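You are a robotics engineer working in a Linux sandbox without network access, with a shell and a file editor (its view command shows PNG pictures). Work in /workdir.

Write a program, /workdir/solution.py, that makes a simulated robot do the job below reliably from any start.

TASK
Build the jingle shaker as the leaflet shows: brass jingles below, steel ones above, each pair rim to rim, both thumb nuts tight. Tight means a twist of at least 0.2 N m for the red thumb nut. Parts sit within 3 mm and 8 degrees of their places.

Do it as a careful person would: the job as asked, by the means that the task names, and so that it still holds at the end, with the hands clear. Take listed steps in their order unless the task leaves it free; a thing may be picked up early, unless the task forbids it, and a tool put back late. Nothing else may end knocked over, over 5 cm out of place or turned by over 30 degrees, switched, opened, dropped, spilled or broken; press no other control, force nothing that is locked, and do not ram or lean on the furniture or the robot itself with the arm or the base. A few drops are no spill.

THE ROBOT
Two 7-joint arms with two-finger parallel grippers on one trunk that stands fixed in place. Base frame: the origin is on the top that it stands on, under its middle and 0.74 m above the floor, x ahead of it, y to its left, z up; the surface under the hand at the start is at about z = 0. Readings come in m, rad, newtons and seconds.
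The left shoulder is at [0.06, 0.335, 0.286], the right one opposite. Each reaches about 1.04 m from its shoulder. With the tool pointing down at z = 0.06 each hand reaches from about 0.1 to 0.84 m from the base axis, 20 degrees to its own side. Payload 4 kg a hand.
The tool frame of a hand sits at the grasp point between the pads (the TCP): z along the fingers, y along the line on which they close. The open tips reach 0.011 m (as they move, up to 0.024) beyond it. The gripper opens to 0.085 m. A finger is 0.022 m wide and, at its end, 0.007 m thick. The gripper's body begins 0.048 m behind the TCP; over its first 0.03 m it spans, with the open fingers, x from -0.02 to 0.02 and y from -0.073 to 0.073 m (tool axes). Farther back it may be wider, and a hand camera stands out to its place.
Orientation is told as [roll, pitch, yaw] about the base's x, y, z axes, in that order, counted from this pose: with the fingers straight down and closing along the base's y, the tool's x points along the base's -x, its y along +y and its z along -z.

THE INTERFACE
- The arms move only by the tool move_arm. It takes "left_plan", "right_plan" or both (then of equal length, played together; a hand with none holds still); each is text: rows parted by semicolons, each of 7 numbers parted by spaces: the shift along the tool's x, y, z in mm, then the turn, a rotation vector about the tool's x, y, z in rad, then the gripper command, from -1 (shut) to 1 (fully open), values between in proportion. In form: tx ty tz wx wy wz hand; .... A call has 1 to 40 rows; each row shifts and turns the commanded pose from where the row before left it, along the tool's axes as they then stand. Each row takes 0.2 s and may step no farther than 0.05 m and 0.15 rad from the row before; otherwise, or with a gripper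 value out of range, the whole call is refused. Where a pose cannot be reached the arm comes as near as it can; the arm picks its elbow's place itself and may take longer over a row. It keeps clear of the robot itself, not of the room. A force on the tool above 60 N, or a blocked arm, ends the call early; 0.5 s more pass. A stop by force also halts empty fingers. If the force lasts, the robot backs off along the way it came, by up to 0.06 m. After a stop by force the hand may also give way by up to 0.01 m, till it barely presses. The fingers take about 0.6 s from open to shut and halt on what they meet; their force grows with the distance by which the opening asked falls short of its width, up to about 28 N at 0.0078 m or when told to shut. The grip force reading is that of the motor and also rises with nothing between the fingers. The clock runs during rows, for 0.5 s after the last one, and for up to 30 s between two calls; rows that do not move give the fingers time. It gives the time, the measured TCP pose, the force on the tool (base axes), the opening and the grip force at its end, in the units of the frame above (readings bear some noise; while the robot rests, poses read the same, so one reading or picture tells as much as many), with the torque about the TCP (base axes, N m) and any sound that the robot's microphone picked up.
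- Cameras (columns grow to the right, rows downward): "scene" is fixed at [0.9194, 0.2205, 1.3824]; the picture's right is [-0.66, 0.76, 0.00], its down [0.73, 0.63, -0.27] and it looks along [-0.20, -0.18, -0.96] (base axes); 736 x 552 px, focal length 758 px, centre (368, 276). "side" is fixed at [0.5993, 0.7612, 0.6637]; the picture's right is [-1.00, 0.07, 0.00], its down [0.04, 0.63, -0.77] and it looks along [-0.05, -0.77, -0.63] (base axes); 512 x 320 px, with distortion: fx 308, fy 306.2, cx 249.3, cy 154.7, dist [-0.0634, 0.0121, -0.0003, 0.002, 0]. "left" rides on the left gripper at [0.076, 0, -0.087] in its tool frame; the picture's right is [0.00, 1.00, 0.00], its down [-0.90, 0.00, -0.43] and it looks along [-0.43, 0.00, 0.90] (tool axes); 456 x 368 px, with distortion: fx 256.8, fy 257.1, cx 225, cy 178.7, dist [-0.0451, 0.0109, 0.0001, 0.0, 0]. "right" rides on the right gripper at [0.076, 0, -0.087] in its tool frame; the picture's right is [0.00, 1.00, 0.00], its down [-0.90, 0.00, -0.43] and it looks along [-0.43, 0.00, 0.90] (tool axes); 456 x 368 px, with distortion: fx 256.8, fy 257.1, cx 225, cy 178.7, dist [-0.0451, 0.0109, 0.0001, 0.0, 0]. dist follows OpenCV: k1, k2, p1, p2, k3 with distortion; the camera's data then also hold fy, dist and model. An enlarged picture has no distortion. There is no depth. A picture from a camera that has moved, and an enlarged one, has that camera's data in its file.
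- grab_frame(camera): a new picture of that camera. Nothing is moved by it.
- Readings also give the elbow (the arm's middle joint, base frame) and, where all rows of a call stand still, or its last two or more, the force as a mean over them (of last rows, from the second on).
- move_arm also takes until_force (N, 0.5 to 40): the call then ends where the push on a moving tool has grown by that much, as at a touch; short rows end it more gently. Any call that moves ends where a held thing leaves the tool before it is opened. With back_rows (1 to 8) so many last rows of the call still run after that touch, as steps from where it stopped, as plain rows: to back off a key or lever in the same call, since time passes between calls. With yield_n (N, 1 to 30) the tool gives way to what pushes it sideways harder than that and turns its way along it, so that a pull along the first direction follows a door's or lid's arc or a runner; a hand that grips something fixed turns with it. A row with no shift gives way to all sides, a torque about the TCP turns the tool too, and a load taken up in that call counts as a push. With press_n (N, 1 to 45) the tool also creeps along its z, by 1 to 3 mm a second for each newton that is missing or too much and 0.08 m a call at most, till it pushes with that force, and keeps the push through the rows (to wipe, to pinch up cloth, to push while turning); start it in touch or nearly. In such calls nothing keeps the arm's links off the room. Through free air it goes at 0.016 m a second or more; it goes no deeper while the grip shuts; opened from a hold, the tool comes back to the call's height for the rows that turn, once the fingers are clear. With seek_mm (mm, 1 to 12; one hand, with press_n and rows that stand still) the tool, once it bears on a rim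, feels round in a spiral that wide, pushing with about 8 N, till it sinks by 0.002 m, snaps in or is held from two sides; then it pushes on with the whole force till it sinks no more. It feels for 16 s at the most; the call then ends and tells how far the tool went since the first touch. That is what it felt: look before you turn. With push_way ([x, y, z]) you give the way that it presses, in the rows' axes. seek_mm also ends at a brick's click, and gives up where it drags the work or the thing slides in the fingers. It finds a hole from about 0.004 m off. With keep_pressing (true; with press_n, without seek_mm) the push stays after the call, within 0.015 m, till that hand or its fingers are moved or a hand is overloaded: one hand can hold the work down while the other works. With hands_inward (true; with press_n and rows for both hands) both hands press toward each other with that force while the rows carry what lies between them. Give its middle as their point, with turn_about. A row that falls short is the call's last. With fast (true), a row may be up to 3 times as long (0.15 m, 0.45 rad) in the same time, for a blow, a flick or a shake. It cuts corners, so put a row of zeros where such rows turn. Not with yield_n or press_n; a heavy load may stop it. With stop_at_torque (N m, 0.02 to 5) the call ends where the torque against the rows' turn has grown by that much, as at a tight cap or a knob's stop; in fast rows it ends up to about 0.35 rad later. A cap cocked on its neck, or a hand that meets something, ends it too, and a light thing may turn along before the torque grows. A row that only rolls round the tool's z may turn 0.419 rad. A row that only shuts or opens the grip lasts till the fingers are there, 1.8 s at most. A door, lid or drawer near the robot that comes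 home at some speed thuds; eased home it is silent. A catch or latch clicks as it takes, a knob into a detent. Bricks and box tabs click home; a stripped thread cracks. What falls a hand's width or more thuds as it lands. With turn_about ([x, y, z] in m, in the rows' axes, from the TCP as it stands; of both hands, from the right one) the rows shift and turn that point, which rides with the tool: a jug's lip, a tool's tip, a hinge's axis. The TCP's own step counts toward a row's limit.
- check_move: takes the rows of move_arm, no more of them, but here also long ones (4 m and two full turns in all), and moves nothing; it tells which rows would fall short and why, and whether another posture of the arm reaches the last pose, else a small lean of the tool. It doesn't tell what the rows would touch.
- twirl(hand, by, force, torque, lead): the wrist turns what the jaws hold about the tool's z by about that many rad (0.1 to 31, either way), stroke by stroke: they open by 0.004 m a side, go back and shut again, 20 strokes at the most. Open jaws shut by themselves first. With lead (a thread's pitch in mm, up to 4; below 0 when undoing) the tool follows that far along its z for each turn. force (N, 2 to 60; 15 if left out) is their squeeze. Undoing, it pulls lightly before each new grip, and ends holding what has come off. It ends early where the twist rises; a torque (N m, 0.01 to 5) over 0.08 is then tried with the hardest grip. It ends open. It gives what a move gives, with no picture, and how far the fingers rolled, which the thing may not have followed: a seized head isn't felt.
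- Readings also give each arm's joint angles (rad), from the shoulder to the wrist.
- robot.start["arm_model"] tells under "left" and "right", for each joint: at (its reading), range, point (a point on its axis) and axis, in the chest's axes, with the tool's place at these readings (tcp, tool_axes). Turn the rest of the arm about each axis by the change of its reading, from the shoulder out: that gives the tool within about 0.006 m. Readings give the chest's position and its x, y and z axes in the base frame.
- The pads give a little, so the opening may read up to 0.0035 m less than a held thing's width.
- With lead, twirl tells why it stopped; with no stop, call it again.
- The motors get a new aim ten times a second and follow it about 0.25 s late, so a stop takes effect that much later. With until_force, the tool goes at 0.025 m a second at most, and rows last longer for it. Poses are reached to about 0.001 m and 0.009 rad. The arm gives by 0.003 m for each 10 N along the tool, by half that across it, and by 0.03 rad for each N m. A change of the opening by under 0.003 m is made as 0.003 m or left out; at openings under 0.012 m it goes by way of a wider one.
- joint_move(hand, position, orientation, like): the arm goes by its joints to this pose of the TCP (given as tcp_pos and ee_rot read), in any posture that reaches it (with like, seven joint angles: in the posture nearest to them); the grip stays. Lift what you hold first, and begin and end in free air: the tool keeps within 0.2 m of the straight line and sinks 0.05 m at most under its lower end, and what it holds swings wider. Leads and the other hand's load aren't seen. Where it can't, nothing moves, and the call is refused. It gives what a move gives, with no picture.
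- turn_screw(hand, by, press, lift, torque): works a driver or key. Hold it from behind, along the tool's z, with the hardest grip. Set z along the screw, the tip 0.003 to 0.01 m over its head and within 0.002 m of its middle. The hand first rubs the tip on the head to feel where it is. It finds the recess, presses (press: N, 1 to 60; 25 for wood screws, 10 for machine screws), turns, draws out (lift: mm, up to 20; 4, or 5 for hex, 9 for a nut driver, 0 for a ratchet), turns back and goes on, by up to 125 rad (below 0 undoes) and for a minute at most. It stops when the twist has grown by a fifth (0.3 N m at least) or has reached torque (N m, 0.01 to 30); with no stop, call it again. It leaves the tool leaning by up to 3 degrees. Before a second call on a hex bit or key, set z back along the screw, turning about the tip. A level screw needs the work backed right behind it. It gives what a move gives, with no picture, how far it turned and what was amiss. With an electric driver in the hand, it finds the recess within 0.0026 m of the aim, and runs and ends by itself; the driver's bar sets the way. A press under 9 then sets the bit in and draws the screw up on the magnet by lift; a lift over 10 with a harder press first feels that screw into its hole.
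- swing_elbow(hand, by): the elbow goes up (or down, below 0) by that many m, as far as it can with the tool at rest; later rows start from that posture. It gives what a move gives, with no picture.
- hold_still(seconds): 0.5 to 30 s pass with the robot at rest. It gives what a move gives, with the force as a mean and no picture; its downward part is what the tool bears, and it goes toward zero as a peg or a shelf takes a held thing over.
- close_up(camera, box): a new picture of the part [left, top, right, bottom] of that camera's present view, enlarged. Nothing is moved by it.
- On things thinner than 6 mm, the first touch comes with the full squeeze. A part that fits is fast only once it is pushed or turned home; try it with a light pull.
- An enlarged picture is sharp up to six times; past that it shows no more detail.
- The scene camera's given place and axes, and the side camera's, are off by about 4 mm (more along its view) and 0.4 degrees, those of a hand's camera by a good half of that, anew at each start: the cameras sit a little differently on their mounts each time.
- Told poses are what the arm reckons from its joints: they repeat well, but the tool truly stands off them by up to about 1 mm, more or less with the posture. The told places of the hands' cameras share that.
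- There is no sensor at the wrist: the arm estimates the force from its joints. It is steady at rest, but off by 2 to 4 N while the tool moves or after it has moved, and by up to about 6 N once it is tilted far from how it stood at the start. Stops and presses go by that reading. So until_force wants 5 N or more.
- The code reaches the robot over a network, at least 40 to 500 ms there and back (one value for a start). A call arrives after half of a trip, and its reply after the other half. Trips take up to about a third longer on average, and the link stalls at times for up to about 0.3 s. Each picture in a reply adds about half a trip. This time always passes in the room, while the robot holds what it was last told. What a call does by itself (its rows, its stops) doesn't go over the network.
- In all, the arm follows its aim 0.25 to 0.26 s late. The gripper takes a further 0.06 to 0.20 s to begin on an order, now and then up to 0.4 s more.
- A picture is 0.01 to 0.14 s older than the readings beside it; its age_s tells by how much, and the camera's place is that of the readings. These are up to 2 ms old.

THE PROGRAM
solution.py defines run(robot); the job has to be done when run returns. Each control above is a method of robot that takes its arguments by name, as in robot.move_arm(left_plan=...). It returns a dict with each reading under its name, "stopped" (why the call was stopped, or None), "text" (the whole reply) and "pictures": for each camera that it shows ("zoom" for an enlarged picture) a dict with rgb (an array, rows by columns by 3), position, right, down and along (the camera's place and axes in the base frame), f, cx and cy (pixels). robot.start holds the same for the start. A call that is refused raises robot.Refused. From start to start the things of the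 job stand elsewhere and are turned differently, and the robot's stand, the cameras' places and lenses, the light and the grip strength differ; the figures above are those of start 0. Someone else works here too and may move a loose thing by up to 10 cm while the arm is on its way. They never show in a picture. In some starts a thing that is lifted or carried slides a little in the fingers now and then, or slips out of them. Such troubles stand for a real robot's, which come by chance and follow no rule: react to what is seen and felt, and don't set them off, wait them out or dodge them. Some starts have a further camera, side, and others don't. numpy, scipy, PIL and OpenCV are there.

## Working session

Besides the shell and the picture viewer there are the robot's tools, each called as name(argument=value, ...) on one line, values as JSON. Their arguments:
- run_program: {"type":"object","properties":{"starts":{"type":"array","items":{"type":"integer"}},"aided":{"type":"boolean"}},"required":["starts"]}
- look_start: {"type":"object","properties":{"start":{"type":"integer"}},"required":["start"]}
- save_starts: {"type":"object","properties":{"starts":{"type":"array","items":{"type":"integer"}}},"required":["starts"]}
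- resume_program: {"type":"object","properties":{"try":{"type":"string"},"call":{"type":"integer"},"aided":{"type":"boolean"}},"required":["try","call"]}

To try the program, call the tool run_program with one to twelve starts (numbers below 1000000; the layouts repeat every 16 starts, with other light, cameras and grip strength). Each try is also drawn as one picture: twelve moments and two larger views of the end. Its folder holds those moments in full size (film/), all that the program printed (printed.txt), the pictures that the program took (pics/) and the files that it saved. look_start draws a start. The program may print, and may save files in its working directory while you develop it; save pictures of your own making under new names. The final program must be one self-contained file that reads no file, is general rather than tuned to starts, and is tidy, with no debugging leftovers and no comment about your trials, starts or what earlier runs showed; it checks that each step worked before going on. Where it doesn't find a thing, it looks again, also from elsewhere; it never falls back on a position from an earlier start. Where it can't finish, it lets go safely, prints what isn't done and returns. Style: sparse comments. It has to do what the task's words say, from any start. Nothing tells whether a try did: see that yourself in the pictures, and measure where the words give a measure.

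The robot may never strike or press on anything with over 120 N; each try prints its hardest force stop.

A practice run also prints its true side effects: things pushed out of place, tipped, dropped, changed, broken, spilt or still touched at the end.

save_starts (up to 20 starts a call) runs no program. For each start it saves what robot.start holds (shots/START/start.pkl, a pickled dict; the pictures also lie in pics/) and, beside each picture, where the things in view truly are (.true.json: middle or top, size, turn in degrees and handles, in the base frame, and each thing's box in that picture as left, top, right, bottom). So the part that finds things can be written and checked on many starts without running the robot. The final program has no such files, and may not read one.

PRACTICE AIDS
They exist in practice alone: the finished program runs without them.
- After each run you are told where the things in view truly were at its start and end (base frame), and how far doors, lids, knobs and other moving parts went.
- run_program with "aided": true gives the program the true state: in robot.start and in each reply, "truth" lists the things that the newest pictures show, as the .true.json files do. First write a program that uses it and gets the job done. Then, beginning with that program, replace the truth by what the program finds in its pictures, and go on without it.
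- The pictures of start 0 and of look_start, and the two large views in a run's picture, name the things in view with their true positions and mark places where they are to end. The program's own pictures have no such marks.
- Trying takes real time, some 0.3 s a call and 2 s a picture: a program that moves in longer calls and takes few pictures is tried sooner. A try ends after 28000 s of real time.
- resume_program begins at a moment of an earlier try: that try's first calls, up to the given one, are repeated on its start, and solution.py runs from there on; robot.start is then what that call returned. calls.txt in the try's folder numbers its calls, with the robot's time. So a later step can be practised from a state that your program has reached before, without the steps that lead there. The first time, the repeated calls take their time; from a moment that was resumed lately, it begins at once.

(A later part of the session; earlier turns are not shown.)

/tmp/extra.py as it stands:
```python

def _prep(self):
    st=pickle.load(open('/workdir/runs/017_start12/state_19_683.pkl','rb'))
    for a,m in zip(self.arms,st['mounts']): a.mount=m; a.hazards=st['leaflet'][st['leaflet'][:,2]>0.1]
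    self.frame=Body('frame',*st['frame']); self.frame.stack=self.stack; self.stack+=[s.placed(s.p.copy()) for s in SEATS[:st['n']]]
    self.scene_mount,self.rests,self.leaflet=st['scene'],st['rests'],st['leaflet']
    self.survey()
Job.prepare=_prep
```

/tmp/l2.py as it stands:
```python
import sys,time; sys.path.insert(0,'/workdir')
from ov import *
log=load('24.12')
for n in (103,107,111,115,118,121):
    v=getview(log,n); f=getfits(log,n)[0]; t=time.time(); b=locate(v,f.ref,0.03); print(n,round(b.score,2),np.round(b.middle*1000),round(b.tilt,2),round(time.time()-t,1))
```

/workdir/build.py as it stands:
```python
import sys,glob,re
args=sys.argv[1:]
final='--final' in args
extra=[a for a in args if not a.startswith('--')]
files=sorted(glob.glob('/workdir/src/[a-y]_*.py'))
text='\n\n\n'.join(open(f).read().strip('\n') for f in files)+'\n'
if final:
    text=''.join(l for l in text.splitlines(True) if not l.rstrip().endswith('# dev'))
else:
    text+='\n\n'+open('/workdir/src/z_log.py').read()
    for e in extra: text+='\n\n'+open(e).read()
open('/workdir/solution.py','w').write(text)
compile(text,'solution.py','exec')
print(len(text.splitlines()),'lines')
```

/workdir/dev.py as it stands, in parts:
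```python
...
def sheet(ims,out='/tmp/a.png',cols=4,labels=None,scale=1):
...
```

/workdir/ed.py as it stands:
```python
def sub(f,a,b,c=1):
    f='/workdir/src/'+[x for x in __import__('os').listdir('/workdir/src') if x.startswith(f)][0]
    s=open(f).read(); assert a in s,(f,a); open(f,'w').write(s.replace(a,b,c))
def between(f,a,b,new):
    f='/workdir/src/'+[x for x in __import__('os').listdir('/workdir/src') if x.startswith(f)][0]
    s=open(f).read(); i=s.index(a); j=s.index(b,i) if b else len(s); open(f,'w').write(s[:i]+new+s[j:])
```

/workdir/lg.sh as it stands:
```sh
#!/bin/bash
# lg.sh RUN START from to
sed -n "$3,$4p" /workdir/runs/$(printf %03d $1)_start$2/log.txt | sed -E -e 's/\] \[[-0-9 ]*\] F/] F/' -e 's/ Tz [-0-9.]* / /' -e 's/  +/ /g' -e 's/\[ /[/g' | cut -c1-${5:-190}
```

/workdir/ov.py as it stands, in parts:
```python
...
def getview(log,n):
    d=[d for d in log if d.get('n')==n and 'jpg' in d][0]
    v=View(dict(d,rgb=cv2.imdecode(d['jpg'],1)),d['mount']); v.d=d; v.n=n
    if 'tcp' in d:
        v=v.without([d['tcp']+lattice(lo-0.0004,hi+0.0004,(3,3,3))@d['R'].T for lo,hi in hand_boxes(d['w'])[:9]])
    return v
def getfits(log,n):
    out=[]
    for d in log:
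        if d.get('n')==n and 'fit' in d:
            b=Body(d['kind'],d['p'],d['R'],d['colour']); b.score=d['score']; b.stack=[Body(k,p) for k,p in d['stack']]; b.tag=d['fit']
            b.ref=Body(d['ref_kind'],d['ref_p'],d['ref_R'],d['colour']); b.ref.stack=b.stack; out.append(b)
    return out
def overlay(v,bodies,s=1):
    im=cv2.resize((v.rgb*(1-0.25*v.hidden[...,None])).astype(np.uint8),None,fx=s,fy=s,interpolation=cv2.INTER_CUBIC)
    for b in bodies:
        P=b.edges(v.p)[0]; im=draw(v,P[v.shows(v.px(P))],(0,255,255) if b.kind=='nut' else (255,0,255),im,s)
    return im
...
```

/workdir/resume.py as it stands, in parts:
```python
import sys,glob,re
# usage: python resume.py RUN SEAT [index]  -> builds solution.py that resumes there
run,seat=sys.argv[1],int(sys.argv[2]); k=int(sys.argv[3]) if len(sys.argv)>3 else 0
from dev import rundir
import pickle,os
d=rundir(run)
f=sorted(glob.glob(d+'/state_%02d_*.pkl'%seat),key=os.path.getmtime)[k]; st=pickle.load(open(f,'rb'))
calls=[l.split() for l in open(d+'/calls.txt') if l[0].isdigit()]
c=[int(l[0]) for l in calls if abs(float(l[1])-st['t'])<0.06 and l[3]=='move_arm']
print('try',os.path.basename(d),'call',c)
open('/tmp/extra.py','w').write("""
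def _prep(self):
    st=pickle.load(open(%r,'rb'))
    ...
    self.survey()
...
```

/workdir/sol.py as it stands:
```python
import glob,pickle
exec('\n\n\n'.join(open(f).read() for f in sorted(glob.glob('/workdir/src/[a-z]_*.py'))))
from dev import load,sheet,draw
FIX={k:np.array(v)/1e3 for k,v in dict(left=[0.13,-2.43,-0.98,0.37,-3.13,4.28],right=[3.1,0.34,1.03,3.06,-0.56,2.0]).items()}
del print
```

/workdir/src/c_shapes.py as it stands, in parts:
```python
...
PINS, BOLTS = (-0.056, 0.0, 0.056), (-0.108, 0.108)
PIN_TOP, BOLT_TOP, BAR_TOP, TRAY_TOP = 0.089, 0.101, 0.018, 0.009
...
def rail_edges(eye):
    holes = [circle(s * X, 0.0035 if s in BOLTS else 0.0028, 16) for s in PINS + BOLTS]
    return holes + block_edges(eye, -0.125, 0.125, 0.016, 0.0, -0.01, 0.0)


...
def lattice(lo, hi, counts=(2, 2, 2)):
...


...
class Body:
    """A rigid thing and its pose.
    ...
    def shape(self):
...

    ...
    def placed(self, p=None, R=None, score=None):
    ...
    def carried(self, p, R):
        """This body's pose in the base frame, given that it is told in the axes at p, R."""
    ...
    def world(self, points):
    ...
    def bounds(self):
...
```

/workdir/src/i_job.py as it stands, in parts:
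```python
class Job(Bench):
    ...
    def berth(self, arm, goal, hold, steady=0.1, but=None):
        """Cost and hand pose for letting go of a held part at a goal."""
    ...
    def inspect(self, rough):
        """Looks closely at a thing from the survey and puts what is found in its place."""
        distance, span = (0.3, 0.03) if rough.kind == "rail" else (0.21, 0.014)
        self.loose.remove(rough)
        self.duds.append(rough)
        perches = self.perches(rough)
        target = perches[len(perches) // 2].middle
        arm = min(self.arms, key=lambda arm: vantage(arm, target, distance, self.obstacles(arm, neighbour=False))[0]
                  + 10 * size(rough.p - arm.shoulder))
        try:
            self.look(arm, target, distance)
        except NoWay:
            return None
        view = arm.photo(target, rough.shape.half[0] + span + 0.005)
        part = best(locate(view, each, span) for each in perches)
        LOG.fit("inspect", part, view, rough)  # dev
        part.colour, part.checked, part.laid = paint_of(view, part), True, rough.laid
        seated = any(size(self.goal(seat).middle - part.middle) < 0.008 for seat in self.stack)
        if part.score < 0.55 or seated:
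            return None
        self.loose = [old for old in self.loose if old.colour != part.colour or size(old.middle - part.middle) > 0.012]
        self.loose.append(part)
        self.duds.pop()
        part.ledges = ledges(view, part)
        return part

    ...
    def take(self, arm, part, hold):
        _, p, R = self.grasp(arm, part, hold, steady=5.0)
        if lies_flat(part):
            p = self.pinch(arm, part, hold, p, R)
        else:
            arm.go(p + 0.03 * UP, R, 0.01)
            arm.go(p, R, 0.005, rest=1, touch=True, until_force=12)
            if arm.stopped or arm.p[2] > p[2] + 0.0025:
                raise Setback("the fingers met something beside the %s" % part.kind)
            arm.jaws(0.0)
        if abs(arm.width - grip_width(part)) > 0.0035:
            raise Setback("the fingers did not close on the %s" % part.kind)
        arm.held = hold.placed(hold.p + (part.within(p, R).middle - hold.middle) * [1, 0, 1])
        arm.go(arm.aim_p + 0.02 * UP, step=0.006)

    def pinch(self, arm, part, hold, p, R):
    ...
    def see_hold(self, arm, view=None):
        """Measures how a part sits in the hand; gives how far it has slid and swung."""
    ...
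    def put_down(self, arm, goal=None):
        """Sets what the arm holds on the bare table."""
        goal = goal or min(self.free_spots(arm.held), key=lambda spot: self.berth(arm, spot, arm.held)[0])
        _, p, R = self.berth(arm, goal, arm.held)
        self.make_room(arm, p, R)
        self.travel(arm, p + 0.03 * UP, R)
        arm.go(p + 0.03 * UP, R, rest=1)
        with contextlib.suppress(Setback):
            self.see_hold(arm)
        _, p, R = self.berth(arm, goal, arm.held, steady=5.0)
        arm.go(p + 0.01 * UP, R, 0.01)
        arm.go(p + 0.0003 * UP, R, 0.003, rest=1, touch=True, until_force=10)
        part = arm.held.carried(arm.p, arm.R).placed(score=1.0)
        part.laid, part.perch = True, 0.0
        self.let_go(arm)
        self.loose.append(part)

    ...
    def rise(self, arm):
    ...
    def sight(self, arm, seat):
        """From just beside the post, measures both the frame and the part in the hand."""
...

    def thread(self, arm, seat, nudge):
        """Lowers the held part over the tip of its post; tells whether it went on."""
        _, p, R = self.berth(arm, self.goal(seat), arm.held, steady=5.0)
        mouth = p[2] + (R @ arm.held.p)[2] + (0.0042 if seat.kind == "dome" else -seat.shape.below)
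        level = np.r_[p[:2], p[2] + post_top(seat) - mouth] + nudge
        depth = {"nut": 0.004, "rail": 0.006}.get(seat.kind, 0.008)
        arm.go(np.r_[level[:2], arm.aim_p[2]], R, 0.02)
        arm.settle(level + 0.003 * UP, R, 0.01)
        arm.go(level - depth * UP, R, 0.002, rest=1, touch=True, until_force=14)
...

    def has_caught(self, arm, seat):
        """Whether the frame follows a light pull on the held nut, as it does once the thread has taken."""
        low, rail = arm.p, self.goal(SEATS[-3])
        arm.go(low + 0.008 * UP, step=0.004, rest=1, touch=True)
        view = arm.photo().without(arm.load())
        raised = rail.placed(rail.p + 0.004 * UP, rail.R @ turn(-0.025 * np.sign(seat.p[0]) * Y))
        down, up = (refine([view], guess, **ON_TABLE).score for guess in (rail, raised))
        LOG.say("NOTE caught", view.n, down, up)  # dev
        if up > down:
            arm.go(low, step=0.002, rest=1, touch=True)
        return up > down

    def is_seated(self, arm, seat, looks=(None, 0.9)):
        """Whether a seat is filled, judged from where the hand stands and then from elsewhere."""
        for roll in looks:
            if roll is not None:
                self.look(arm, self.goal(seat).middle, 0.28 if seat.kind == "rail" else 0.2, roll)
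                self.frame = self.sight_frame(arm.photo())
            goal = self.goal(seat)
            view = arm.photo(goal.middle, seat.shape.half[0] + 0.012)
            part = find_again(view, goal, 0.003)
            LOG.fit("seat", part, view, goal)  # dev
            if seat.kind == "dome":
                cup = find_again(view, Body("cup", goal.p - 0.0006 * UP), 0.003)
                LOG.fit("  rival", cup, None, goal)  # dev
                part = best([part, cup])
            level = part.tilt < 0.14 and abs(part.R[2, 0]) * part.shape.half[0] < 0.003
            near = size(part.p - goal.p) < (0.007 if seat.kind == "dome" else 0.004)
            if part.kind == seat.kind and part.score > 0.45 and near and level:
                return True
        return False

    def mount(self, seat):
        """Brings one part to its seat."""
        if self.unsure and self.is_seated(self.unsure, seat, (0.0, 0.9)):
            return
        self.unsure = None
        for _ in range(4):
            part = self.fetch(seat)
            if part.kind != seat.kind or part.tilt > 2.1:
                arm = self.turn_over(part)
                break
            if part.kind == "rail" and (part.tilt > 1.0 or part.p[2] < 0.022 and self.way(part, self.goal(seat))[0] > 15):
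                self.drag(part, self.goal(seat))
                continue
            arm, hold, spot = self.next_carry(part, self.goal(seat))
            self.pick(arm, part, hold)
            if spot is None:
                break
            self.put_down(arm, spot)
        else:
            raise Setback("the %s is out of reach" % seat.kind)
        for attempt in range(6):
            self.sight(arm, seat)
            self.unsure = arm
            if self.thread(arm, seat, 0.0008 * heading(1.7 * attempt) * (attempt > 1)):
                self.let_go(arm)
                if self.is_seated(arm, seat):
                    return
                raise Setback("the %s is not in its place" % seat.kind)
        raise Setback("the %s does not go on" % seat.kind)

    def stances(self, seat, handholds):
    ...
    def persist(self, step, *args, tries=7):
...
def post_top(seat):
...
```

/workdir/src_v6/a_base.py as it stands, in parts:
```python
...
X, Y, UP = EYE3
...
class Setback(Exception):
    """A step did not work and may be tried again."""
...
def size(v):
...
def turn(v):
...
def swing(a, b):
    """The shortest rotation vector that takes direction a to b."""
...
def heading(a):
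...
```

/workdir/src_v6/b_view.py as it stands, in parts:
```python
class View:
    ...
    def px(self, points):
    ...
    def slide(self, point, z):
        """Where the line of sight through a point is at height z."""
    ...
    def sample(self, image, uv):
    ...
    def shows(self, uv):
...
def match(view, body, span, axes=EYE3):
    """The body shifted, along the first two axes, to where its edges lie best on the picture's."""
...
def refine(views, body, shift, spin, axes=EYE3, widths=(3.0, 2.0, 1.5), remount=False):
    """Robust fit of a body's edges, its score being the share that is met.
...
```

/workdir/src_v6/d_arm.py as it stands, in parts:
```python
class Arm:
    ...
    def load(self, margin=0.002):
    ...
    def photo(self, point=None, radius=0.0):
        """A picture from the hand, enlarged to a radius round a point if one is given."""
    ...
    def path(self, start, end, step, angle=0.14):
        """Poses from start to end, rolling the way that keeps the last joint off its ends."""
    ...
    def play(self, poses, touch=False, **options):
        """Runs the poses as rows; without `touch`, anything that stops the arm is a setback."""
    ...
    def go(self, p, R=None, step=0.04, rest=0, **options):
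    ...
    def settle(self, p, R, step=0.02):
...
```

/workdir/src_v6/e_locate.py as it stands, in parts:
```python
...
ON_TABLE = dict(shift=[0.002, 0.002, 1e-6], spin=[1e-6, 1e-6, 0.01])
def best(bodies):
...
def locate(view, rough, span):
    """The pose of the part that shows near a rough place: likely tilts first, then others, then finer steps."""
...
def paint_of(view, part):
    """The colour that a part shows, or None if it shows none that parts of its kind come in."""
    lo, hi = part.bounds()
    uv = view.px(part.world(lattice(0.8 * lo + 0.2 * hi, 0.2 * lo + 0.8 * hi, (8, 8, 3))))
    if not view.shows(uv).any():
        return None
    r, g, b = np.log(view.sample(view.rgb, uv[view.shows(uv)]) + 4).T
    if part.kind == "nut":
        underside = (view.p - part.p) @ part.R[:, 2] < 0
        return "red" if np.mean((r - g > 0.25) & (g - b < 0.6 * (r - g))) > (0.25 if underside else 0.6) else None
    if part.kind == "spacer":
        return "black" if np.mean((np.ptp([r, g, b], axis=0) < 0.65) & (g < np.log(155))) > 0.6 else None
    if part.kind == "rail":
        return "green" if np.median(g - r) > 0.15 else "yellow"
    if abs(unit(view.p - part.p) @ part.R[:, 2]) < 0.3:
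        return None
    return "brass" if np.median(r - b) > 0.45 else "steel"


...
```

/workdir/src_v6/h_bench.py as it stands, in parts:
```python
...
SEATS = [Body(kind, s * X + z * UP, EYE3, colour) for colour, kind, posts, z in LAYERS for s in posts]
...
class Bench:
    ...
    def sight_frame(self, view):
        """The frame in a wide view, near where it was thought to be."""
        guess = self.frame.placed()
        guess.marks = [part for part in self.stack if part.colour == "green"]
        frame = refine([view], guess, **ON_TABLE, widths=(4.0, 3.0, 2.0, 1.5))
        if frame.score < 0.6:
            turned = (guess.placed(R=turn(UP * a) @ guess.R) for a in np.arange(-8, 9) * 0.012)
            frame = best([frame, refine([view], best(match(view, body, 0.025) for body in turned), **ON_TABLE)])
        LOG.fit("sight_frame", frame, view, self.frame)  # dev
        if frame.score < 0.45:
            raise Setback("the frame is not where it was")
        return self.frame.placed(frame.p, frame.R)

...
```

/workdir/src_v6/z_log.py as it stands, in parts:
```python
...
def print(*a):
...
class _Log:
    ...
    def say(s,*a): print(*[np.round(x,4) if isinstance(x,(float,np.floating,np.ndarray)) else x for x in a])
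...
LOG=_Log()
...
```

```bash
cd /workdir && cat > /tmp/hue.py <<'EOF'
import sys,glob; sys.path.insert(0,'/workdir')
from ov import *
import os
res=[]
for d in sorted(glob.glob('runs/0[12][0-9]_start*')):
    r=os.path.basename(d); key='%d.%s'%(int(r[:3]),r[9:])
    try: log=load(key)
    except Exception as e: continue
    for x in log:
        if x.get('fit') in('inspect','before pick') and x['kind']=='rail':
            v=getview(log,x['n']); part=Body('rail',x['p'],x['R'])
            lo,hi=part.bounds(); uv=v.px(part.world(lattice(0.8*lo+0.2*hi,0.2*lo+0.8*hi,(8,8,3))))
            if not v.shows(uv).any(): continue
            r,g,b=np.log(v.sample(v.rgb,uv[v.shows(uv)])+4).T
            res.append((round(float(np.median(2*g-r-b)),2),key,x['n'],x['colour'],round(x['score'],2),x['fit'][0]))
print(len(res))
print('true',sorted(r for r in res if r[1]!='25.111')[:16])
print('false',sorted(r for r in res if r[1]=='25.111')[-16:])
EOF
python /tmp/hue.py
```

```text
358
true [(0.31, '24.2', 118, 'yellow', 0.74, 'i'), (0.36, '24.12', 104, 'yellow', 0.5, 'b'), (0.43, '24.12', 108, 'yellow', 0.46, 'b'), (0.47, '22.8', 91, 'yellow', 0.81, 'i'), (0.48, '24.12', 103, 'yellow', 0.62, 'i'), (0.48, '24.12', 111, 'yellow', 0.63, 'i'), (0.5, '24.12', 122, 'yellow', 0.45, 'b'), (0.51, '24.12', 112, 'yellow', 0.5, 'b'), (0.53, '24.12', 107, 'yellow', 0.66, 'i'), (0.53, '24.12', 121, 'yellow', 0.66, 'i'), (0.54, '21.18', 181, 'green', 0.87, 'b'), (0.55, '24.12', 115, 'yellow', 0.73, 'i'), (0.57, '24.2', 119, 'yellow', 0.75, 'b'), (0.58, '24.12', 118, 'yellow', 0.71, 'i'), (0.59, '24.74', 79, 'yellow', 0.89, 'i'), (0.6, '22.38', 79, 'yellow', 0.84, 'i')]
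false [(0.37, '25.111', 278, 'green', 0.4, 'i'), (0.37, '25.111', 281, 'green', 0.69, 'i'), (0.37, '25.111', 294, 'green', 0.82, 'i'), (0.37, '25.111', 295, 'green', 0.33, 'i'), (0.37, '25.111', 308, 'green', 0.82, 'i'), (0.38, '25.111', 220, 'green', 0.69, 'i'), (0.49, '25.111', 241, 'green', 0.64, 'i'), (0.56, '25.111', 187, 'green', 0.52, 'i'), (0.56, '25.111', 223, 'green', 0.53, 'i'), (0.56, '25.111', 260, 'green', 0.53, 'i'), (0.76, '25.111', 246, 'green', 0.61, 'i'), (0.85, '25.111', 97, 'yellow', 0.82, 'i'), (0.93, '25.111', 98, 'yellow', 0.83, 'b'), (1.04, '25.111', 242, 'green', 0.26, 'b'), (1.07, '25.111', 163, 'green', 0.86, 'i'), (1.09, '25.111', 164, 'green', 0.86, 'b')]
```

```bash
cd /workdir && cat > /tmp/m.py <<'EOF'
import sys; sys.path.insert(0,'/workdir')
from ov import *
ims=[];lab=[]
for key,n in eval(sys.argv[1]):
    log=load(key); v=getview(log,n); f=getfits(log,n); ims.append(overlay(v,f,456/v.w)); lab.append('%s #%d'%(key,n))
sheet(ims,cols=4,labels=lab,scale=0.8)
EOF
python /tmp/m.py "[('24.2',118),('22.8',91),('21.18',181),('24.12',103)]"
```

```text
(no output)
```

View /tmp/a.png

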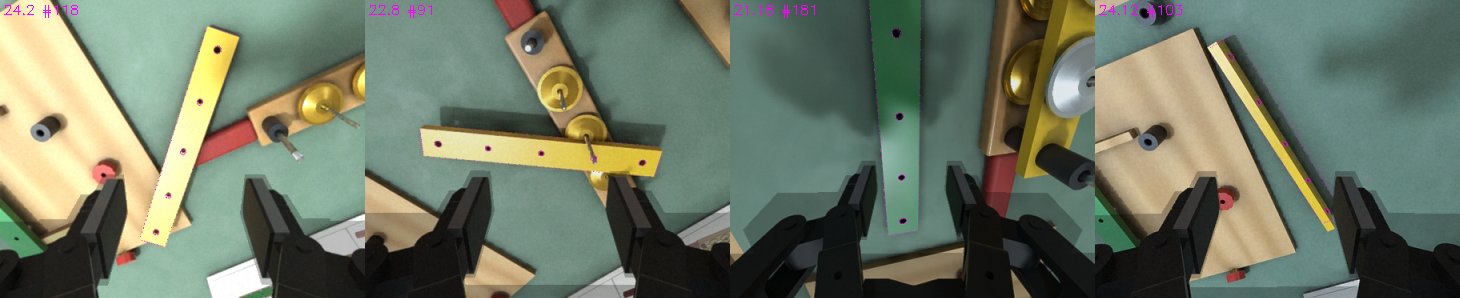

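```bash
cd /workdir && cat > /tmp/e2.py <<'EOF'
import sys; sys.path.insert(0,'/workdir')
from ed import *
sub('e_','''    if part.kind == "rail":
        return "green" if np.median(g - r) > 0.15 else "yellow"
''','''    if part.colour == "green":
        return "green" if np.median(g - r) > 0.28 else None
    if part.colour == "yellow":
        return "yellow" if np.mean((r - g < 0.36 * (g - b)) & (g - r < 0.1)) > 0.5 else None
''')
sub('h_','''            frame = best([frame, refine([view], best(match(view, body, 0.025) for body in turned), **ON_TABLE)])
''','''            moved = refine([view], best(match(view, body, 0.025) for body in turned), **ON_TABLE)
            frame = moved if moved.score > frame.score + 0.1 else frame
''')
sub('i_','''                self.frame = self.sight_frame(arm.photo())
            goal = self.goal(seat)''','''                with contextlib.suppress(Setback):
                    self.frame = self.sight_frame(arm.photo())
            goal = self.goal(seat)''')
sub('i_','''        arm.go(arm.aim_p + 0.02 * UP, step=0.006)
''','''        cocked = part.kind == "rail" and part.perch
        arm.go(arm.aim_p + 0.02 * UP, turn(swing(part.R[:, 2], UP)) @ R if cocked else R, 0.006)
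''')
EOF
python /tmp/e2.py; python build.py
cat > /tmp/hue.py <<'EOF'
import sys,glob; sys.path.insert(0,'/workdir')
from ov import *
import os
res=[]
for d in sorted(glob.glob('runs/0[12][0-9]_start*')):
    r=os.path.basename(d); key='%d.%s'%(int(r[:3]),r[9:])
    try: log=load(key)
    except Exception as e: continue
    for x in log:
        if x.get('fit') in('inspect','before pick') and x['kind']=='rail':
            v=getview(log,x['n']); part=Body('rail',x['p'],x['R'],x['colour'])
            lo,hi=part.bounds(); uv=v.px(part.world(lattice(0.8*lo+0.2*hi,0.2*lo+0.8*hi,(8,8,3))))
            if not v.shows(uv).any(): continue
            r,g,b=np.log(v.sample(v.rgb,uv[v.shows(uv)])+4).T
            res.append((x['colour'],round(float(np.median(g-r) if x['colour']=='green' else -np.median((r-g)/np.maximum(g-b,0.01))),2),key,x['n'],round(x['score'],2),x['fit'][0],paint_of(v,part)))
for c in ('green','yellow'): print(c,sorted(r[1:] for r in res if r[2]!='25.111' and r[0]==c)[:6])
print([r for r in res if r[2]!='25.111' and not r[-1]])
print([r for r in res if r[2]=='25.111' and r[-1]])
EOF
python /tmp/hue.py; grep -h "FIT sight_frame" runs/02[2-5]*/log.txt | awk '{print $7}' | sort -g | uniq -c | head -30
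```

```text
1869 lines
green [(0.38, '21.18', 181, 0.87, 'b', 'green'), (0.45, '25.101', 169, 0.82, 'b', 'green'), (0.46, '22.58', 149, 0.86, 'i', 'green'), (0.46, '22.58', 152, 0.86, 'i', 'green'), (0.47, '21.10', 145, 0.87, 'i', 'green'), (0.47, '22.58', 146, 0.85, 'i', 'green')]
yellow [(-0.23, '24.74', 79, 0.89, 'i', 'yellow'), (-0.22, '21.10', 81, 0.85, 'i', 'yellow'), (-0.22, '21.10', 82, 0.8, 'b', 'yellow'), (-0.21, '22.58', 81, 0.85, 'i', 'yellow'), (-0.2, '15.26', 71, 0.86, 'i', 'yellow'), (-0.19, '22.17', 84, 0.74, 'b', 'yellow')]
[('yellow', 1.19, '24.12', 104, 0.5, 'b', None)]
[('yellow', -0.12, '25.111', 97, 0.82, 'i', 'yellow'), ('yellow', -0.12, '25.111', 98, 0.83, 'b', 'yellow'), ('green', 0.65, '25.111', 163, 0.86, 'i', 'green'), ('green', 0.65, '25.111', 164, 0.86, 'b', 'green'), ('green', 0.35, '25.111', 187, 0.52, 'i', 'green'), ('green', 0.35, '25.111', 223, 0.53, 'i', 'green'), ('green', 0.31, '25.111', 241, 0.64, 'i', 'green'), ('green', 0.63, '25.111', 242, 0.26, 'b', 'green'), ('green', 0.36, '25.111', 260, 0.53, 'i', 'green')]
      1 0.45
      1 0.49
      3 0.53
      1 0.57
      2 0.59
      7 0.60
      5 0.61
      4 0.62
      6 0.64
      7 0.65
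      7 0.66
      5 0.67
     12 0.68
     13 0.69
     18 0.70
     12 0.71
     27 0.72
     22 0.73
     40 0.74
     45 0.75
     72 0.76
     56 0.77
     63 0.78
     68 0.79
     75 0.80
    110 0.81
     68 0.82
     83 0.83
     77 0.84
     43 0.85
```

```bash
cd /workdir && grep -n -E "^\s*[0-9]+\s+(859|860|861|862|863|864)\." runs/025_start111/calls.txt | cut -c1-150; ls runs/025_start111/ | head -40; cat exp_chaos.py | head -90
```

```text
602:602 859.5 s move_arm
603:603 860.8 s move_arm
604:604 862.0 s hold_still
605:605 863.6 s move_arm
606:606 864.8 s hold_still
calls.txt
film
film.png
log.pkl
log.txt
pics
printed.txt
solution.py
state_00_108.pkl
state_01_152.pkl
state_02_196.pkl
state_03_240.pkl
state_04_278.pkl
state_05_317.pkl
state_06_359.pkl
state_07_413.pkl
state_08_457.pkl
state_09_507.pkl
state_10_547.pkl
state_11_591.pkl
state_12_634.pkl
state_13_670.pkl
state_14_710.pkl
state_15_749.pkl
state_16_791.pkl
state_17_828.pkl
_old_build=Job.build
def _odd(self):
    self.persist(self.prepare)
    def lay():
        part=self.fetch(SEATS[18]); spot=self.free_spots(part)[0]
        ways=[]
        for a in np.arange(12)*np.pi/6:
            g=spot.placed(spot.p*FLAT+0.0135*UP,turn(-np.pi/2*heading(a))); ways.append((self.way(part,g,(0.7,-0.55,1.0)),g))
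        (c,arm,hold),g=min(ways,key=lambda w:w[0][0]); print('NOTE lay',c)
        self.pick(arm,part,hold); self.put_down(arm,g); self.loose[-1].laid=False
    self.persist(lay,tries=2)
    todo={8,17}; old=Job.sight
    def sight(self,arm,seat):
        n=len(self.stack)
        if n in todo:
            todo.discard(n)
            g=self.goal(seat.placed(np.array([0.0,0.07 if n==8 else 0.035,0.125])*[1,np.sign(self.frame.R[1,1]),1],turn(UP*(1.0 if n==8 else 0.35))))
            _,p,R=self.berth(arm,g,arm.held); self.make_room(arm,p,R); self.travel(arm,p,R)
            print('NOTE DROP',g.p); self.lost=g; self.let_go(arm); raise Setback('dropped on purpose')
        return old(self,arm,seat)
    Job.sight=sight; Job.prepare=lambda s:None; Job.tighten=lambda *a:None
    _old_build(self)

def _chaos(self,seed,rate=0.4):
    rng=np.random.default_rng(seed); old=Arm.glide; count={}
    def glide(arm,poses):
        n=len(self.stack)
        if arm.held and len(poses)>9 and count.get(n,0)<1 and rng.random()<(0.9 if arm.held.kind in('rail','nut') else rate):
            count[n]=1; k=int(rng.integers(1,len(poses)))
            if k>6: old(arm,poses[:k-3]); poses=poses[k-3:]; k=3
            poses=poses[:k+3]
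            key=arm.name+'_plan'; rows=arm.rows(poses)[key].split(';')
            rows=[r if i<k else r.rsplit(' ',1)[0]+' %.3f'%((arm.width+0.012)/0.0425-1) for i,r in enumerate(rows)]
            reply=arm.robot.move_arm(**{key:';'.join(rows)}); arm.read(reply); arm.rebase()
            print('NOTE DROP',arm.held.kind,np.round(arm.p,3),np.round((arm.p-self.frame.p)@self.frame.R,3))
            arm.jaws(0.0); raise Setback('dropped on purpose')
        return old(arm,poses)
    Arm.glide=glide; Job.tighten=lambda *a:None
    _old_build(self)
def _build(self):
    x=self.robot.start['left_tcp_pos'][:2]; y=self.robot.start['right_tcp_pos'][:2]
    for k,v in enumerate([(0.4372, 0.1421, 0.436, -0.1456), (0.4895, 0.2364, 0.4845, -0.2475), (0.4325, 0.1545, 0.4316, -0.1594), (0.4382, 0.1394, 0.4664, -0.2799), (0.4419, 0.1277, 0.4891, -0.2367), (0.4523, 0.0836, 0.4715, -0.2701), (0.5141, 0.1743, 0.3731, -0.2691), (0.4339, 0.1529, 0.4829, -0.2495), (0.4969, 0.2215, 0.4346, -0.1504), (0.4378, 0.1401, 0.4866, -0.2423), (0.4462, 0.1126, 0.4674, -0.2779)]):
        if size(np.r_[x,y]-v)<0.0006: return _chaos(self,k+SEED)
    _old_build(self)
Job.build=_build
SEED=10
```

```bash
cd /workdir && cat > /tmp/e3.py <<'EOF'
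import sys; sys.path.insert(0,'/workdir')
from ed import *
between('i_','    def thread(self','    def has_caught','''    def ease_down(self, arm, p, R, step=0.002):
        """Lowers the hand to a place, circling a little where its load catches; tells whether it got there."""
        for first in (True, False):
            arm.go(p, R, step, rest=1, touch=True, until_force=14)
            if not arm.stopped and arm.p[2] < p[2] + 0.85 * step:
                return True
            if first:
                LOG.say("NOTE wiggle", arm.held.kind, arm.p[2] - p[2])  # dev
                centre = np.r_[p[:2], max(p[2], arm.p[2] - 0.0015)]
                circles = [(centre + 0.0016 * np.sin(k * np.pi / 32) * heading(k * np.pi / 4), R) for k in range(33)]
                arm.play(circles, touch=True, until_force=14)
        return False

    def thread(self, arm, seat, nudge):
        """Lowers the held part over the tip of its post; tells whether it went on."""
        _, p, R = self.berth(arm, self.goal(seat), arm.held, steady=5.0)
        mouth = p[2] + (R @ arm.held.p)[2] + (0.0042 if seat.kind == "dome" else -seat.shape.below)
        level = np.r_[p[:2], p[2] + post_top(seat) - mouth] + nudge
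        entry = level - {"nut": 0.004, "rail": 0.006}.get(seat.kind, 0.008) * UP
        arm.go(np.r_[level[:2], arm.aim_p[2]], R, 0.02)
        arm.settle(level + 0.003 * UP, R, 0.01)
        on = self.ease_down(arm, entry, R)
        if on and seat.kind == "rail":
            # A closing spiral centres the bolts in the holes, so the rail passes the ledge where their threads end.
            arm.play([(entry + 0.00007 * k * heading(k * np.pi / 4), R) for k in range(31, 0, -1)], touch=True, until_force=14)
            on = self.ease_down(arm, level - 0.019 * UP, R)
        shift, swung = self.see_hold(arm)
        if seat.kind == "rail":
            on &= arm.held.carried(arm.p, arm.R).world(np.outer(BOLTS, X))[:, 2].max() < BOLT_TOP - 0.004
            LOG.say("NOTE ends", arm.held.carried(arm.p, arm.R).world(np.outer(BOLTS, X))[:, 2])  # dev
        else:
            on &= shift < 0.002 and swung < 0.1
        if not on: LOG.say("NOT ON", shift, swung)  # dev
        if seat.kind == "nut":
            return on or self.has_caught(arm, seat)
        height = max(self.berth(arm, self.goal(seat), arm.held, steady=5.0)[1][2] + 0.0005, post_top(seat) - 0.0465)
        return on and self.ease_down(arm, np.r_[level[:2], height], R, 0.005)

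''')
sub('i_','''                raise Setback("the %s is not in its place" % seat.kind)
''','''                raise Setback("the %s is not in its place" % seat.kind)
            self.rise(arm)
''')
EOF
python /tmp/e3.py
cat > /tmp/x1.py <<'EOF'
_m=Job.mount; _first=[1]
def _mount(self,seat):
    if _first: _first.pop(); self.unsure=self.arms[0]
    if seat.kind=='nut': raise SystemExit
    return _m(self,seat)
def _b(self):
    self.persist(self.prepare); self.persist(self.mount,SEATS[17])
Job.mount=_mount; Job.build=_b
EOF
python resume.py 25.111 17 0 /tmp/x1.py
```

```text
1897 lines
try 025_start111 call [579]
```

resume_program(try="025_start111", call=605)

```text
start 111: the program ran to its end; ended at 1065 s after 85 calls; force stops 0; side effects: none; picture: runs/026_start111/film.png
truly, at the start (base frame, m): shaker frame middle [0.512, -0.043, 0.051], turned 168.0 degrees; brass jingle middle [0.639, -0.527, 0.025], turned 167.0 degrees; brass jingle middle [0.656, -0.453, 0.025], turned 167.0 degrees; brass jingle middle [0.673, -0.378, 0.025], turned 167.0 degrees; brass jingle middle [0.565, -0.51, 0.021], turned 167.0 degrees; brass jingle middle [0.582, -0.436, 0.021], turned 167.0 degrees; brass jingle middle [0.599, -0.361, 0.021], turned 167.0 degrees; shaker spacer middle [0.583, 0.086, 0.013], turned 72.0 degrees; shaker spacer middle [0.677, 0.147, 0.022], turned 5.0 degrees; yellow shaker rail middle [0.519, 0.249, 0.026], turned -177.0 degrees; steel jingle middle [0.491, -0.493, 0.025], turned 167.0 degrees; steel jingle middle [0.508, -0.419, 0.025], turned 167.0 degrees; steel jingle middle [0.525, -0.344, 0.025], turned 167.0 degrees; steel jingle middle [0.417, -0.476, 0.021], turned 167.0 degrees; steel jingle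 middle [0.434, -0.402, 0.021], turned 167.0 degrees; steel jingle middle [0.451, -0.328, 0.021], turned 167.0 degrees
truly, at the end (base frame, m): shaker frame middle [0.513, -0.043, 0.051], turned 167.0 degrees; brass jingle middle [0.503, -0.04, 0.021], turned 179.0 degrees; brass jingle middle [0.557, -0.052, 0.021], turned 171.0 degrees; brass jingle middle [0.612, -0.064, 0.021], turned 171.0 degrees; brass jingle middle [0.502, -0.04, 0.026], turned 175.0 degrees; brass jingle middle [0.557, -0.052, 0.026], turned 170.0 degrees; brass jingle middle [0.611, -0.064, 0.026], turned 170.0 degrees; shaker spacer middle [0.663, -0.076, 0.031], turned 74.0 degrees; shaker spacer middle [0.663, -0.075, 0.067], turned 6.0 degrees; yellow shaker rail middle [0.557, -0.052, 0.049], turned 167.0 degrees; steel jingle middle [0.503, -0.041, 0.057], turned 170.0 degrees; steel jingle middle [0.558, -0.052, 0.057], turned 170.0 degrees; steel jingle middle [0.612, -0.064, 0.057], turned 170.0 degrees; steel jingle middle [0.502, -0.04, 0.062], turned 170.0 degrees; steel jingle middle [0.556, -0.053, 0.062], turned 170.0 degrees; steel jingle middle [0.611, -0.065, 0.062], turned 170.0 degrees
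Not done. Parts not put on: green rail, red nut, red nut. Nuts not tight: 2.
```

```bash
cd /workdir; ./lg.sh 26 111 1 200 150 | grep -v travel | cut -c1-150 | grep -v -E "^ [lr] .* w 0.05[56]"
```

```text
 l 866.4 [0.5065 0.2224 0.2891] e [0.5 -0.9 -0.2] F [-0.2 0.1 1. ] w 0.0082 0.1 q [0.4 0.4 0.3 1.5 -0.1 1.3 -0.2] ed 25 gap 102 
 l 868.4 [0.4692 0.4193 0.3907] e [-0.8 -0.7 0.7] F [-1.3 0.3 -1.1] w 0.0082 0.1 q [0.1 0.3 0.4 1.3 -0.1 1.6 0.1] ed 28 gap 105 
survey False (0.80878746509552, array([0.5425, -0.0525, 0. ]), 2.905) True
loose green 0.97 (0.548 -0.050); red 0.82 (0.493 0.167); red 0.81 (0.405 0.135);
 FIT sight_frame #1 frame None score 0.42 [558.5 -66. -0. ] d [16. -13.5 -0. ] tilt 0.0 yaw 168.28
 FIT seat #2 rail green score 0.28 [542. -52.4 89.5] d [-0.3 0.4 -0.5] tilt 3.7 yaw 165.80
 FIT sight_frame #3 frame None score 0.58 [553.4 -50.5 0. ] d [10.9 2. 0. ] tilt 0.0 yaw 168.14
 FIT seat #4 rail green score 0.88 [557. -50. 99.2] d [3.9 -0.1 9.3] tilt 7.9 yaw 169.35
 FIT inspect #5 rail green score 0.80 [553.8 -62.2 25. ] d [7.2 -7.2 5.2] tilt 92.7 yaw 169.72
survey False (0.808346152305603, array([0.5425, -0.0525, 0. ]), 2.905) True
loose green 0.97 (0.548 -0.050); red 0.82 (0.493 0.167); red 0.81 (0.405 0.135);
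 FIT inspect #7 rail green score 0.81 [553.8 -62.1 24.9] d [7.1 -7.1 5.2] tilt 92.8 yaw 169.70
survey True (0.8092179894447327, array([0.5425, -0.0525, 0. ]), 2.905) True
loose green 0.49 (0.390 -0.073); green 0.61 (0.545 -0.070); green 0.72 (0.563 0.002); green 0.90 (0.580 -0.063); green 0.97 (0.548 -0.050); red 0.85 (
 FIT inspect #17 rail green score 0.85 [556.9 -49.6 100.4] d [-22.8 12.4 75.4] tilt 7.1 yaw 169.39
way 0.1048 left [0. 0. 0.0137] 0.0
 l 1018.5 [0.5202 0.1488 0.2526] e [0. 1.9 0.4] F [-1.4 -0.7 -0.3] w 0.0462 0.1 q [0.6 0.4 0.3 1.5 -0.2 1.2 -0.2] ed 38 gap 99 
 l 1020.5 [0.5558 -0.0472 0.1536] e [-0.2 1. -0.4] F [-0.7 -0.2 -1.5] w 0.0462 0.1 q [0.7 0.8 0.2 1.2 -0.2 1.1 -0.3] ed 30 gap 81 
 l 1022.3 [0.5556 -0.0484 0.1539] e [-0.4 -0.2 -0.1] F [-1.7 -1.1 -0.8] w 0.0462 0.1 q [0.7 0.8 0.2 1.2 -0.2 1.1 -0.3] ed 29 gap 81 
 FIT before pick #18 rail green score 0.86 [557. -49.5 101.5] d [0.1 -0.2 1.2] tilt 10.7 yaw 169.39
 l 1024.4 [0.556 -0.0475 0.144 ] e [-0.2 -0.4 -1. ] F [-0.4 0.2 -0.5] w 0.0462 0.1 q [0.7 0.8 0.2 1.3 -0.3 1. -0.2] ed 28 gap 82 
 l 1027.2 [0.5561 -0.0476 0.1154] e [-0.1 -0.5 0.4] F [-1.5 0.3 0.8] w 0.0462 0.1 q [0.7 0.8 0.2 1.3 -0.3 0.9 -0.2] ed 27 gap 81 
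 l 1028.9 [0.5555 -0.0466 0.1151] e [-0.7 0.5 0.1] F [-1.5 0.2 0.6] w 0.0323 22.8 q [0.7 0.8 0.2 1.3 -0.3 0.9 -0.2] ed 27 gap 81 
 l 1030.5 [0.5559 -0.0476 0.1353] e [-0.3 -0.5 0.3] F [-0.2 -0.4 -2.4] w 0.0323 22.9 q [0.8 0.9 0.3 1. -0.2 1.2 -0.3] ed 34 gap 72 
 l 1032.0 [0.582 -0.0105 0.1761] e [-0.2 0.1 0.4] F [-0.6 0. -0.7] w 0.0323 22.8 q [0.7 0.9 0.3 1. -0.2 1.3 -0.3] ed 31 gap 79 
 l 1033.1 [0.5819 -0.0106 0.1757] e [-0.3 0. 0. ] F [-0.3 0. 0.5] w 0.0323 23.5 q [0.7 0.9 0.3 1. -0.2 1.3 -0.2] ed 30 gap 79 
 FIT sight_frame #19 frame None score 0.76 [557.2 -52.7 -0. ] d [3.8 -2.1 -0. ] tilt 0.0 yaw 167.57
 FIT hold #19 rail green score 0.90 [582.2 -10.9 161.2] d [0.6 -0.3 -0.8] tilt 3.0 yaw 168.48
 FIT bolt #20 frame None score 0.87 [557.2 -52.7 0. ] d [0. -0.1 0. ] tilt 0.0 yaw 167.56
 l 1035.8 [0.5096 0.0353 0.1841] e [-0.5 0.1 0.6] F [-0.2 -1.6 -0.1] w 0.0323 22.7 q [0.7 0.6 0.3 1.4 -0.2 1.2 -0.2] ed 35 gap 88 
 l 1037.0 [0.5098 0.0354 0.1838] e [-0.3 0.2 0.3] F [-0.4 -1.7 -0.1] w 0.0323 23.4 q [0.7 0.6 0.3 1.4 -0.2 1.2 -0.2] ed 34 gap 88 
 FIT bolt #21 frame None score 0.87 [556.9 -52.7 -0. ] d [-0.3 0. 0. ] tilt 0.0 yaw 167.73
NOTE bolt 0.8715 0.2163 0.0789
 l 1039.4 [0.557 -0.0521 0.1837] e [-0.5 0.5 0.2] F [-1.5 0. -0.6] w 0.0323 22.5 q [0.7 0.9 0.2 0.8 -0.2 1.5 -0.3] ed 25 gap 74 
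 l 1041.5 [0.5578 -0.0526 0.1275] e [0.3 -0. -1. ] F [-0.7 -1. 0.1] w 0.0323 22.3 q [0.7 1. 0.3 0.9 -0.2 1.3 -0.3] ed 30 gap 69 
 l 1043.4 [0.5579 -0.0525 0.1192] e [0.4 0.1 -0.3] F [-2.8 -0.7 -1.1] w 0.0323 22.7 q [0.7 1. 0.3 0.9 -0.2 1.3 -0.3] ed 31 gap 68 
 l 1050.4 [0.5573 -0.0522 0.1192] e [-0.3 0.3 -0.3] F [0.4 -0.6 -1.1] w 0.0323 22.8 q [0.7 1. 0.3 1. -0.2 1.3 -0.3] ed 30 gap 69 
 l 1052.7 [0.5576 -0.0525 0.1062] e [0.1 0.1 -0.3] F [-2. 0. 0.2] w 0.0323 23.4 q [0.7 1. 0.2 1. -0.2 1.3 -0.3] ed 30 gap 68 
 FIT hold #22 rail green score 0.89 [556.9 -52.4 91.9] d [-0.2 0.5 0.2] tilt 0.6 yaw 167.36
NOTE ends [0.0923 0.0916]
 l 1054.3 [0.5576 -0.0527 0.1046] e [0.1 -0.1 -0.2] F [-2.1 1.4 1.1] w 0.0323 22.3 q [0.7 1. 0.2 1. -0.2 1.3 -0.3] ed 30 gap 68 
 l 1055.8 [0.5576 -0.0526 0.1046] e [0.1 -0. -0.2] F [-2.2 1.7 0.4] w 0.0415 0.0 q [0.7 1. 0.2 1. -0.2 1.3 -0.3] ed 30 gap 68 
 l 1057.3 [0.5575 -0.0523 0.1403] e [-0. 0.3 0.4] F [-0.7 0.2 -1.8] w 0.0415 0.0 q [0.7 0.9 0.2 0.9 -0.2 1.4 -0.3] ed 29 gap 70 
 FIT seat #23 rail green score 0.90 [557.5 -52.2 89.9] d [0.4 0.6 -0.1] tilt 0.3 yaw 167.48
 l 1063.1 [0.5109 0.2014 0.2747] e [0.5 -0.5 0.1] F [-0.5 0. -1.1] w 0.0415 0.2 q [0.5 0.4 0.4 1.4 -0.2 1.3 -0.1] ed 40 gap 100 
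 l 1065.3 [0.4702 0.4197 0.3899] e [0.2 -0.3 -0.1] F [-0.8 1. -1.3] w 0.0415 0.1 q [0.1 0.3 0.5 1.3 -0.1 1.6 0.1] ed 38 gap 104 
Not done. Parts not put on: green rail, red nut, red nut. Nuts not tight: 2.
```

```bash
cd /workdir && python ov.py 26.111 "[1,3,5,17]" 4 0.9; cat > /tmp/l3.py <<'EOF'
import sys,time; sys.path.insert(0,'/workdir')
from ov import *
log=load('26.111')
sc=getview(log,0)
for n in (5,):
    v=getview(log,n); f=getfits(log,n)[0]; r=f.ref; ray=sc.slide(r.p,r.p[2]+1)-r.p; print(ray, v.p, paint_of(v,f))
    for h in (0,.03,.06,.09):
        g=r.placed(r.p+h*ray); g.perch=h; t=time.time(); b=locate(v,g,0.03); print(n,h,round(b.score,2),np.round(b.middle*1000),round(b.tilt,2),round(time.time()-t,1))
EOF
python /tmp/l3.py
```

```text
[ 0.1452 -0.0116  1.    ] [ 0.674  -0.0991  0.3456] green
5 0 0.79 [554. -58.  37.] 1.62 4.4
5 0.03 0.79 [554. -59.  67.] 1.62 4.9
5 0.06 0.8 [556. -49.  93.] 0.07 0.4
5 0.09 0.75 [556. -50.  97.] 0.03 0.5
```

View /tmp/a.png

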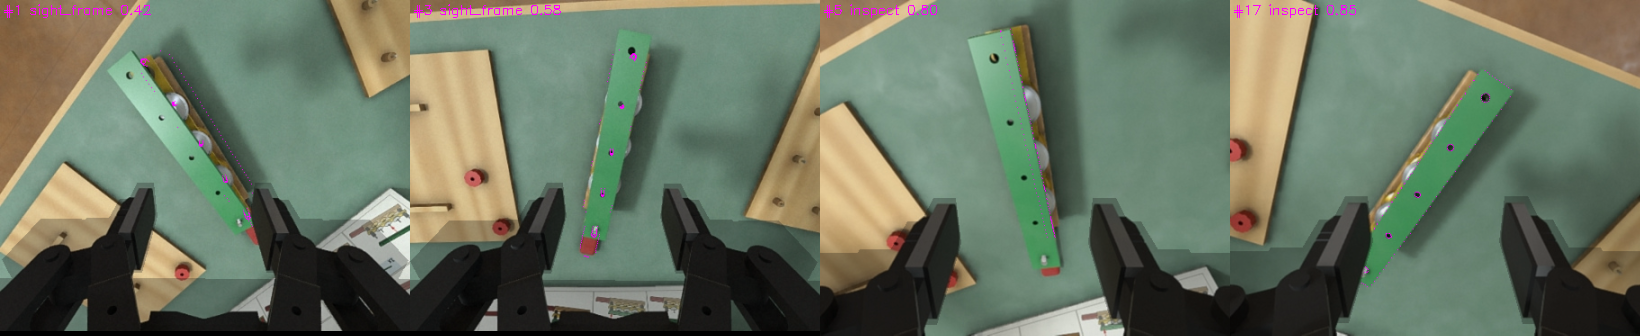

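```bash
cd /workdir && cat > /tmp/e4.py <<'EOF'
import sys; sys.path.insert(0,'/workdir')
from ed import *
sub('c_','for s in PINS + BOLTS]\n    return holes','for s in PINS + BOLTS if eye[2] > 0.25 * size(eye)]\n    return holes')
sub('i_','part = best(locate(view, each, span) for each in perches)','part = max((locate(view, each, span) for each in perches), key=lambda part: part.score - 0.1 * part.tilt)')
EOF
python /tmp/e4.py; python /tmp/l3.py; python /tmp/l2.py
cat > /tmp/x2.py <<'EOF'
def _b(self):
    self.persist(self.prepare)
    old=Job.thread
    def thread(self,arm,seat,nudge):
        if getattr(seat,'tested',0): return old(self,arm,seat,nudge)
        seat.tested=1
        r={'rail':0.001,'nut':0.0012}.get(seat.kind,0.0017)
        for k in range(8):
            ok=old(self,arm,seat,r*heading(k*np.pi/3)*(k>1)); print('RESULT',seat.kind,k,ok)
            self.rise(arm); self.sight(arm,seat)
        return old(self,arm,seat,nudge)
    Job.thread=thread
    for seat in SEATS[len(self.stack):len(self.stack)+2]:
        self.lost, self.unsure, self.duds, self.shunned = None, None, [], []
        self.persist(self.mount,seat); self.stack.append(seat.placed(seat.p.copy()))
Job.build=_b
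EOF
python resume.py 25.97 7 0 /tmp/x2.py
```

```text
[ 0.1452 -0.0116  1.    ] [ 0.674  -0.0991  0.3456] green
5 0 0.5 [533. -43.  44.] 0.28 4.7
5 0.03 0.81 [556. -49.  94.] 0.08 5.2
5 0.06 0.8 [556. -49.  93.] 0.07 0.5
5 0.09 0.75 [556. -50.  97.] 0.03 0.6
103 0.98 [528. 121.  37.] 1.59 5.7
107 0.98 [531. 111.  26.] 1.57 5.9
111 0.98 [530. 111.  26.] 1.58 6.6
115 0.98 [530. 108.  37.] 1.59 6.2
118 0.98 [531. 109.  37.] 1.59 5.8
121 0.98 [532. 110.  37.] 1.59 6.1
1905 lines
try 025_start97 call [288]
```

resume_program(try="025_start97", call=288)

```text
start 97: the program ran to its end; ended at 1017 s after 291 calls; force stops 0; side effects: none; picture: runs/027_start97/film.png
truly, at the start (base frame, m): shaker frame middle [0.494, -0.003, 0.051], turned -160.0 degrees; brass jingle middle [0.649, -0.476, 0.025], turned 172.0 degrees; brass jingle middle [0.66, -0.401, 0.025], turned 172.0 degrees; brass jingle middle [0.671, -0.326, 0.025], turned 172.0 degrees; brass jingle middle [0.574, -0.465, 0.021], turned 172.0 degrees; brass jingle middle [0.585, -0.39, 0.021], turned 172.0 degrees; brass jingle middle [0.596, -0.315, 0.021], turned 172.0 degrees; shaker spacer middle [0.604, 0.183, 0.022], turned 101.0 degrees; shaker spacer middle [0.667, 0.229, 0.022], turned 72.0 degrees; yellow shaker rail middle [0.512, 0.291, 0.026], turned -179.0 degrees; steel jingle middle [0.499, -0.455, 0.025], turned 172.0 degrees; steel jingle middle [0.51, -0.379, 0.025], turned 172.0 degrees; steel jingle middle [0.521, -0.304, 0.025], turned 172.0 degrees; steel jingle middle [0.424, -0.444, 0.021], turned 172.0 degrees; steel jingle middle [0.434, -0.369, 0.021], turned 172.0 degrees; steel jingle middle [0.445, -0.293, 0.021], turned 172.0 degrees
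truly, at the end (base frame, m): shaker frame middle [0.495, -0.006, 0.051], turned -160.0 degrees; brass jingle middle [0.485, -0.01, 0.021], turned 177.0 degrees; brass jingle middle [0.538, 0.009, 0.021], turned 174.0 degrees; brass jingle middle [0.59, 0.027, 0.021], turned 176.0 degrees; brass jingle middle [0.485, -0.01, 0.026], turned 177.0 degrees; brass jingle middle [0.538, 0.008, 0.026], turned 175.0 degrees; brass jingle middle [0.59, 0.027, 0.026], turned 176.0 degrees; shaker spacer middle [0.436, -0.028, 0.031], turned 107.0 degrees; shaker spacer middle [0.667, 0.229, 0.022], turned 72.0 degrees; yellow shaker rail middle [0.538, 0.009, 0.049], turned -160.0 degrees; steel jingle middle [0.499, -0.455, 0.025], turned 172.0 degrees; steel jingle middle [0.51, -0.379, 0.025], turned 172.0 degrees; steel jingle middle [0.52, -0.304, 0.025], turned 172.0 degrees; steel jingle middle [0.424, -0.444, 0.021], turned 172.0 degrees; steel jingle middle [0.434, -0.368, 0.021], turned 172.0 degrees; steel jingle middle [0.445, -0.293, 0.021], turned 172.0 degrees
Not done. Parts not put on: steel cup, steel cup, steel cup, steel dome, steel dome, steel dome, black spacer, black spacer, green rail, red nut, red nut. Nuts not tight: 2.
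```

```bash
cd /workdir; grep -E "RESULT|wiggle|NOT ON|ends|Setback" runs/027_start97/log.txt
```

```text
RESULT spacer 0 True
RESULT spacer 1 True
RESULT spacer 2 True
RESULT spacer 3 True
NOTE wiggle spacer 0.0058
RESULT spacer 4 True
NOTE wiggle spacer 0.0065
RESULT spacer 5 True
NOTE wiggle spacer 0.0058
RESULT spacer 6 True
RESULT spacer 7 True
NOTE wiggle rail 0.0078
NOTE ends [0.093  0.0916]
RESULT rail 0 True
NOTE ends [0.0938 0.0914]
RESULT rail 1 True
NOTE ends [0.0936 0.091 ]
RESULT rail 2 True
NOTE ends [0.0933 0.091 ]
RESULT rail 3 True
NOTE wiggle rail 0.0076
NOTE ends [0.0938 0.0919]
RESULT rail 4 True
NOTE wiggle rail 0.0081
NOTE ends [0.0931 0.0906]
RESULT rail 5 True
NOTE wiggle rail 0.005
NOTE ends [0.086  0.0981]
NOT ON 0.0008 0.0519
RESULT rail 6 False
NOTE ends [0.0925 0.0906]
RESULT rail 7 True
NOTE ends [0.0923 0.0904]
```

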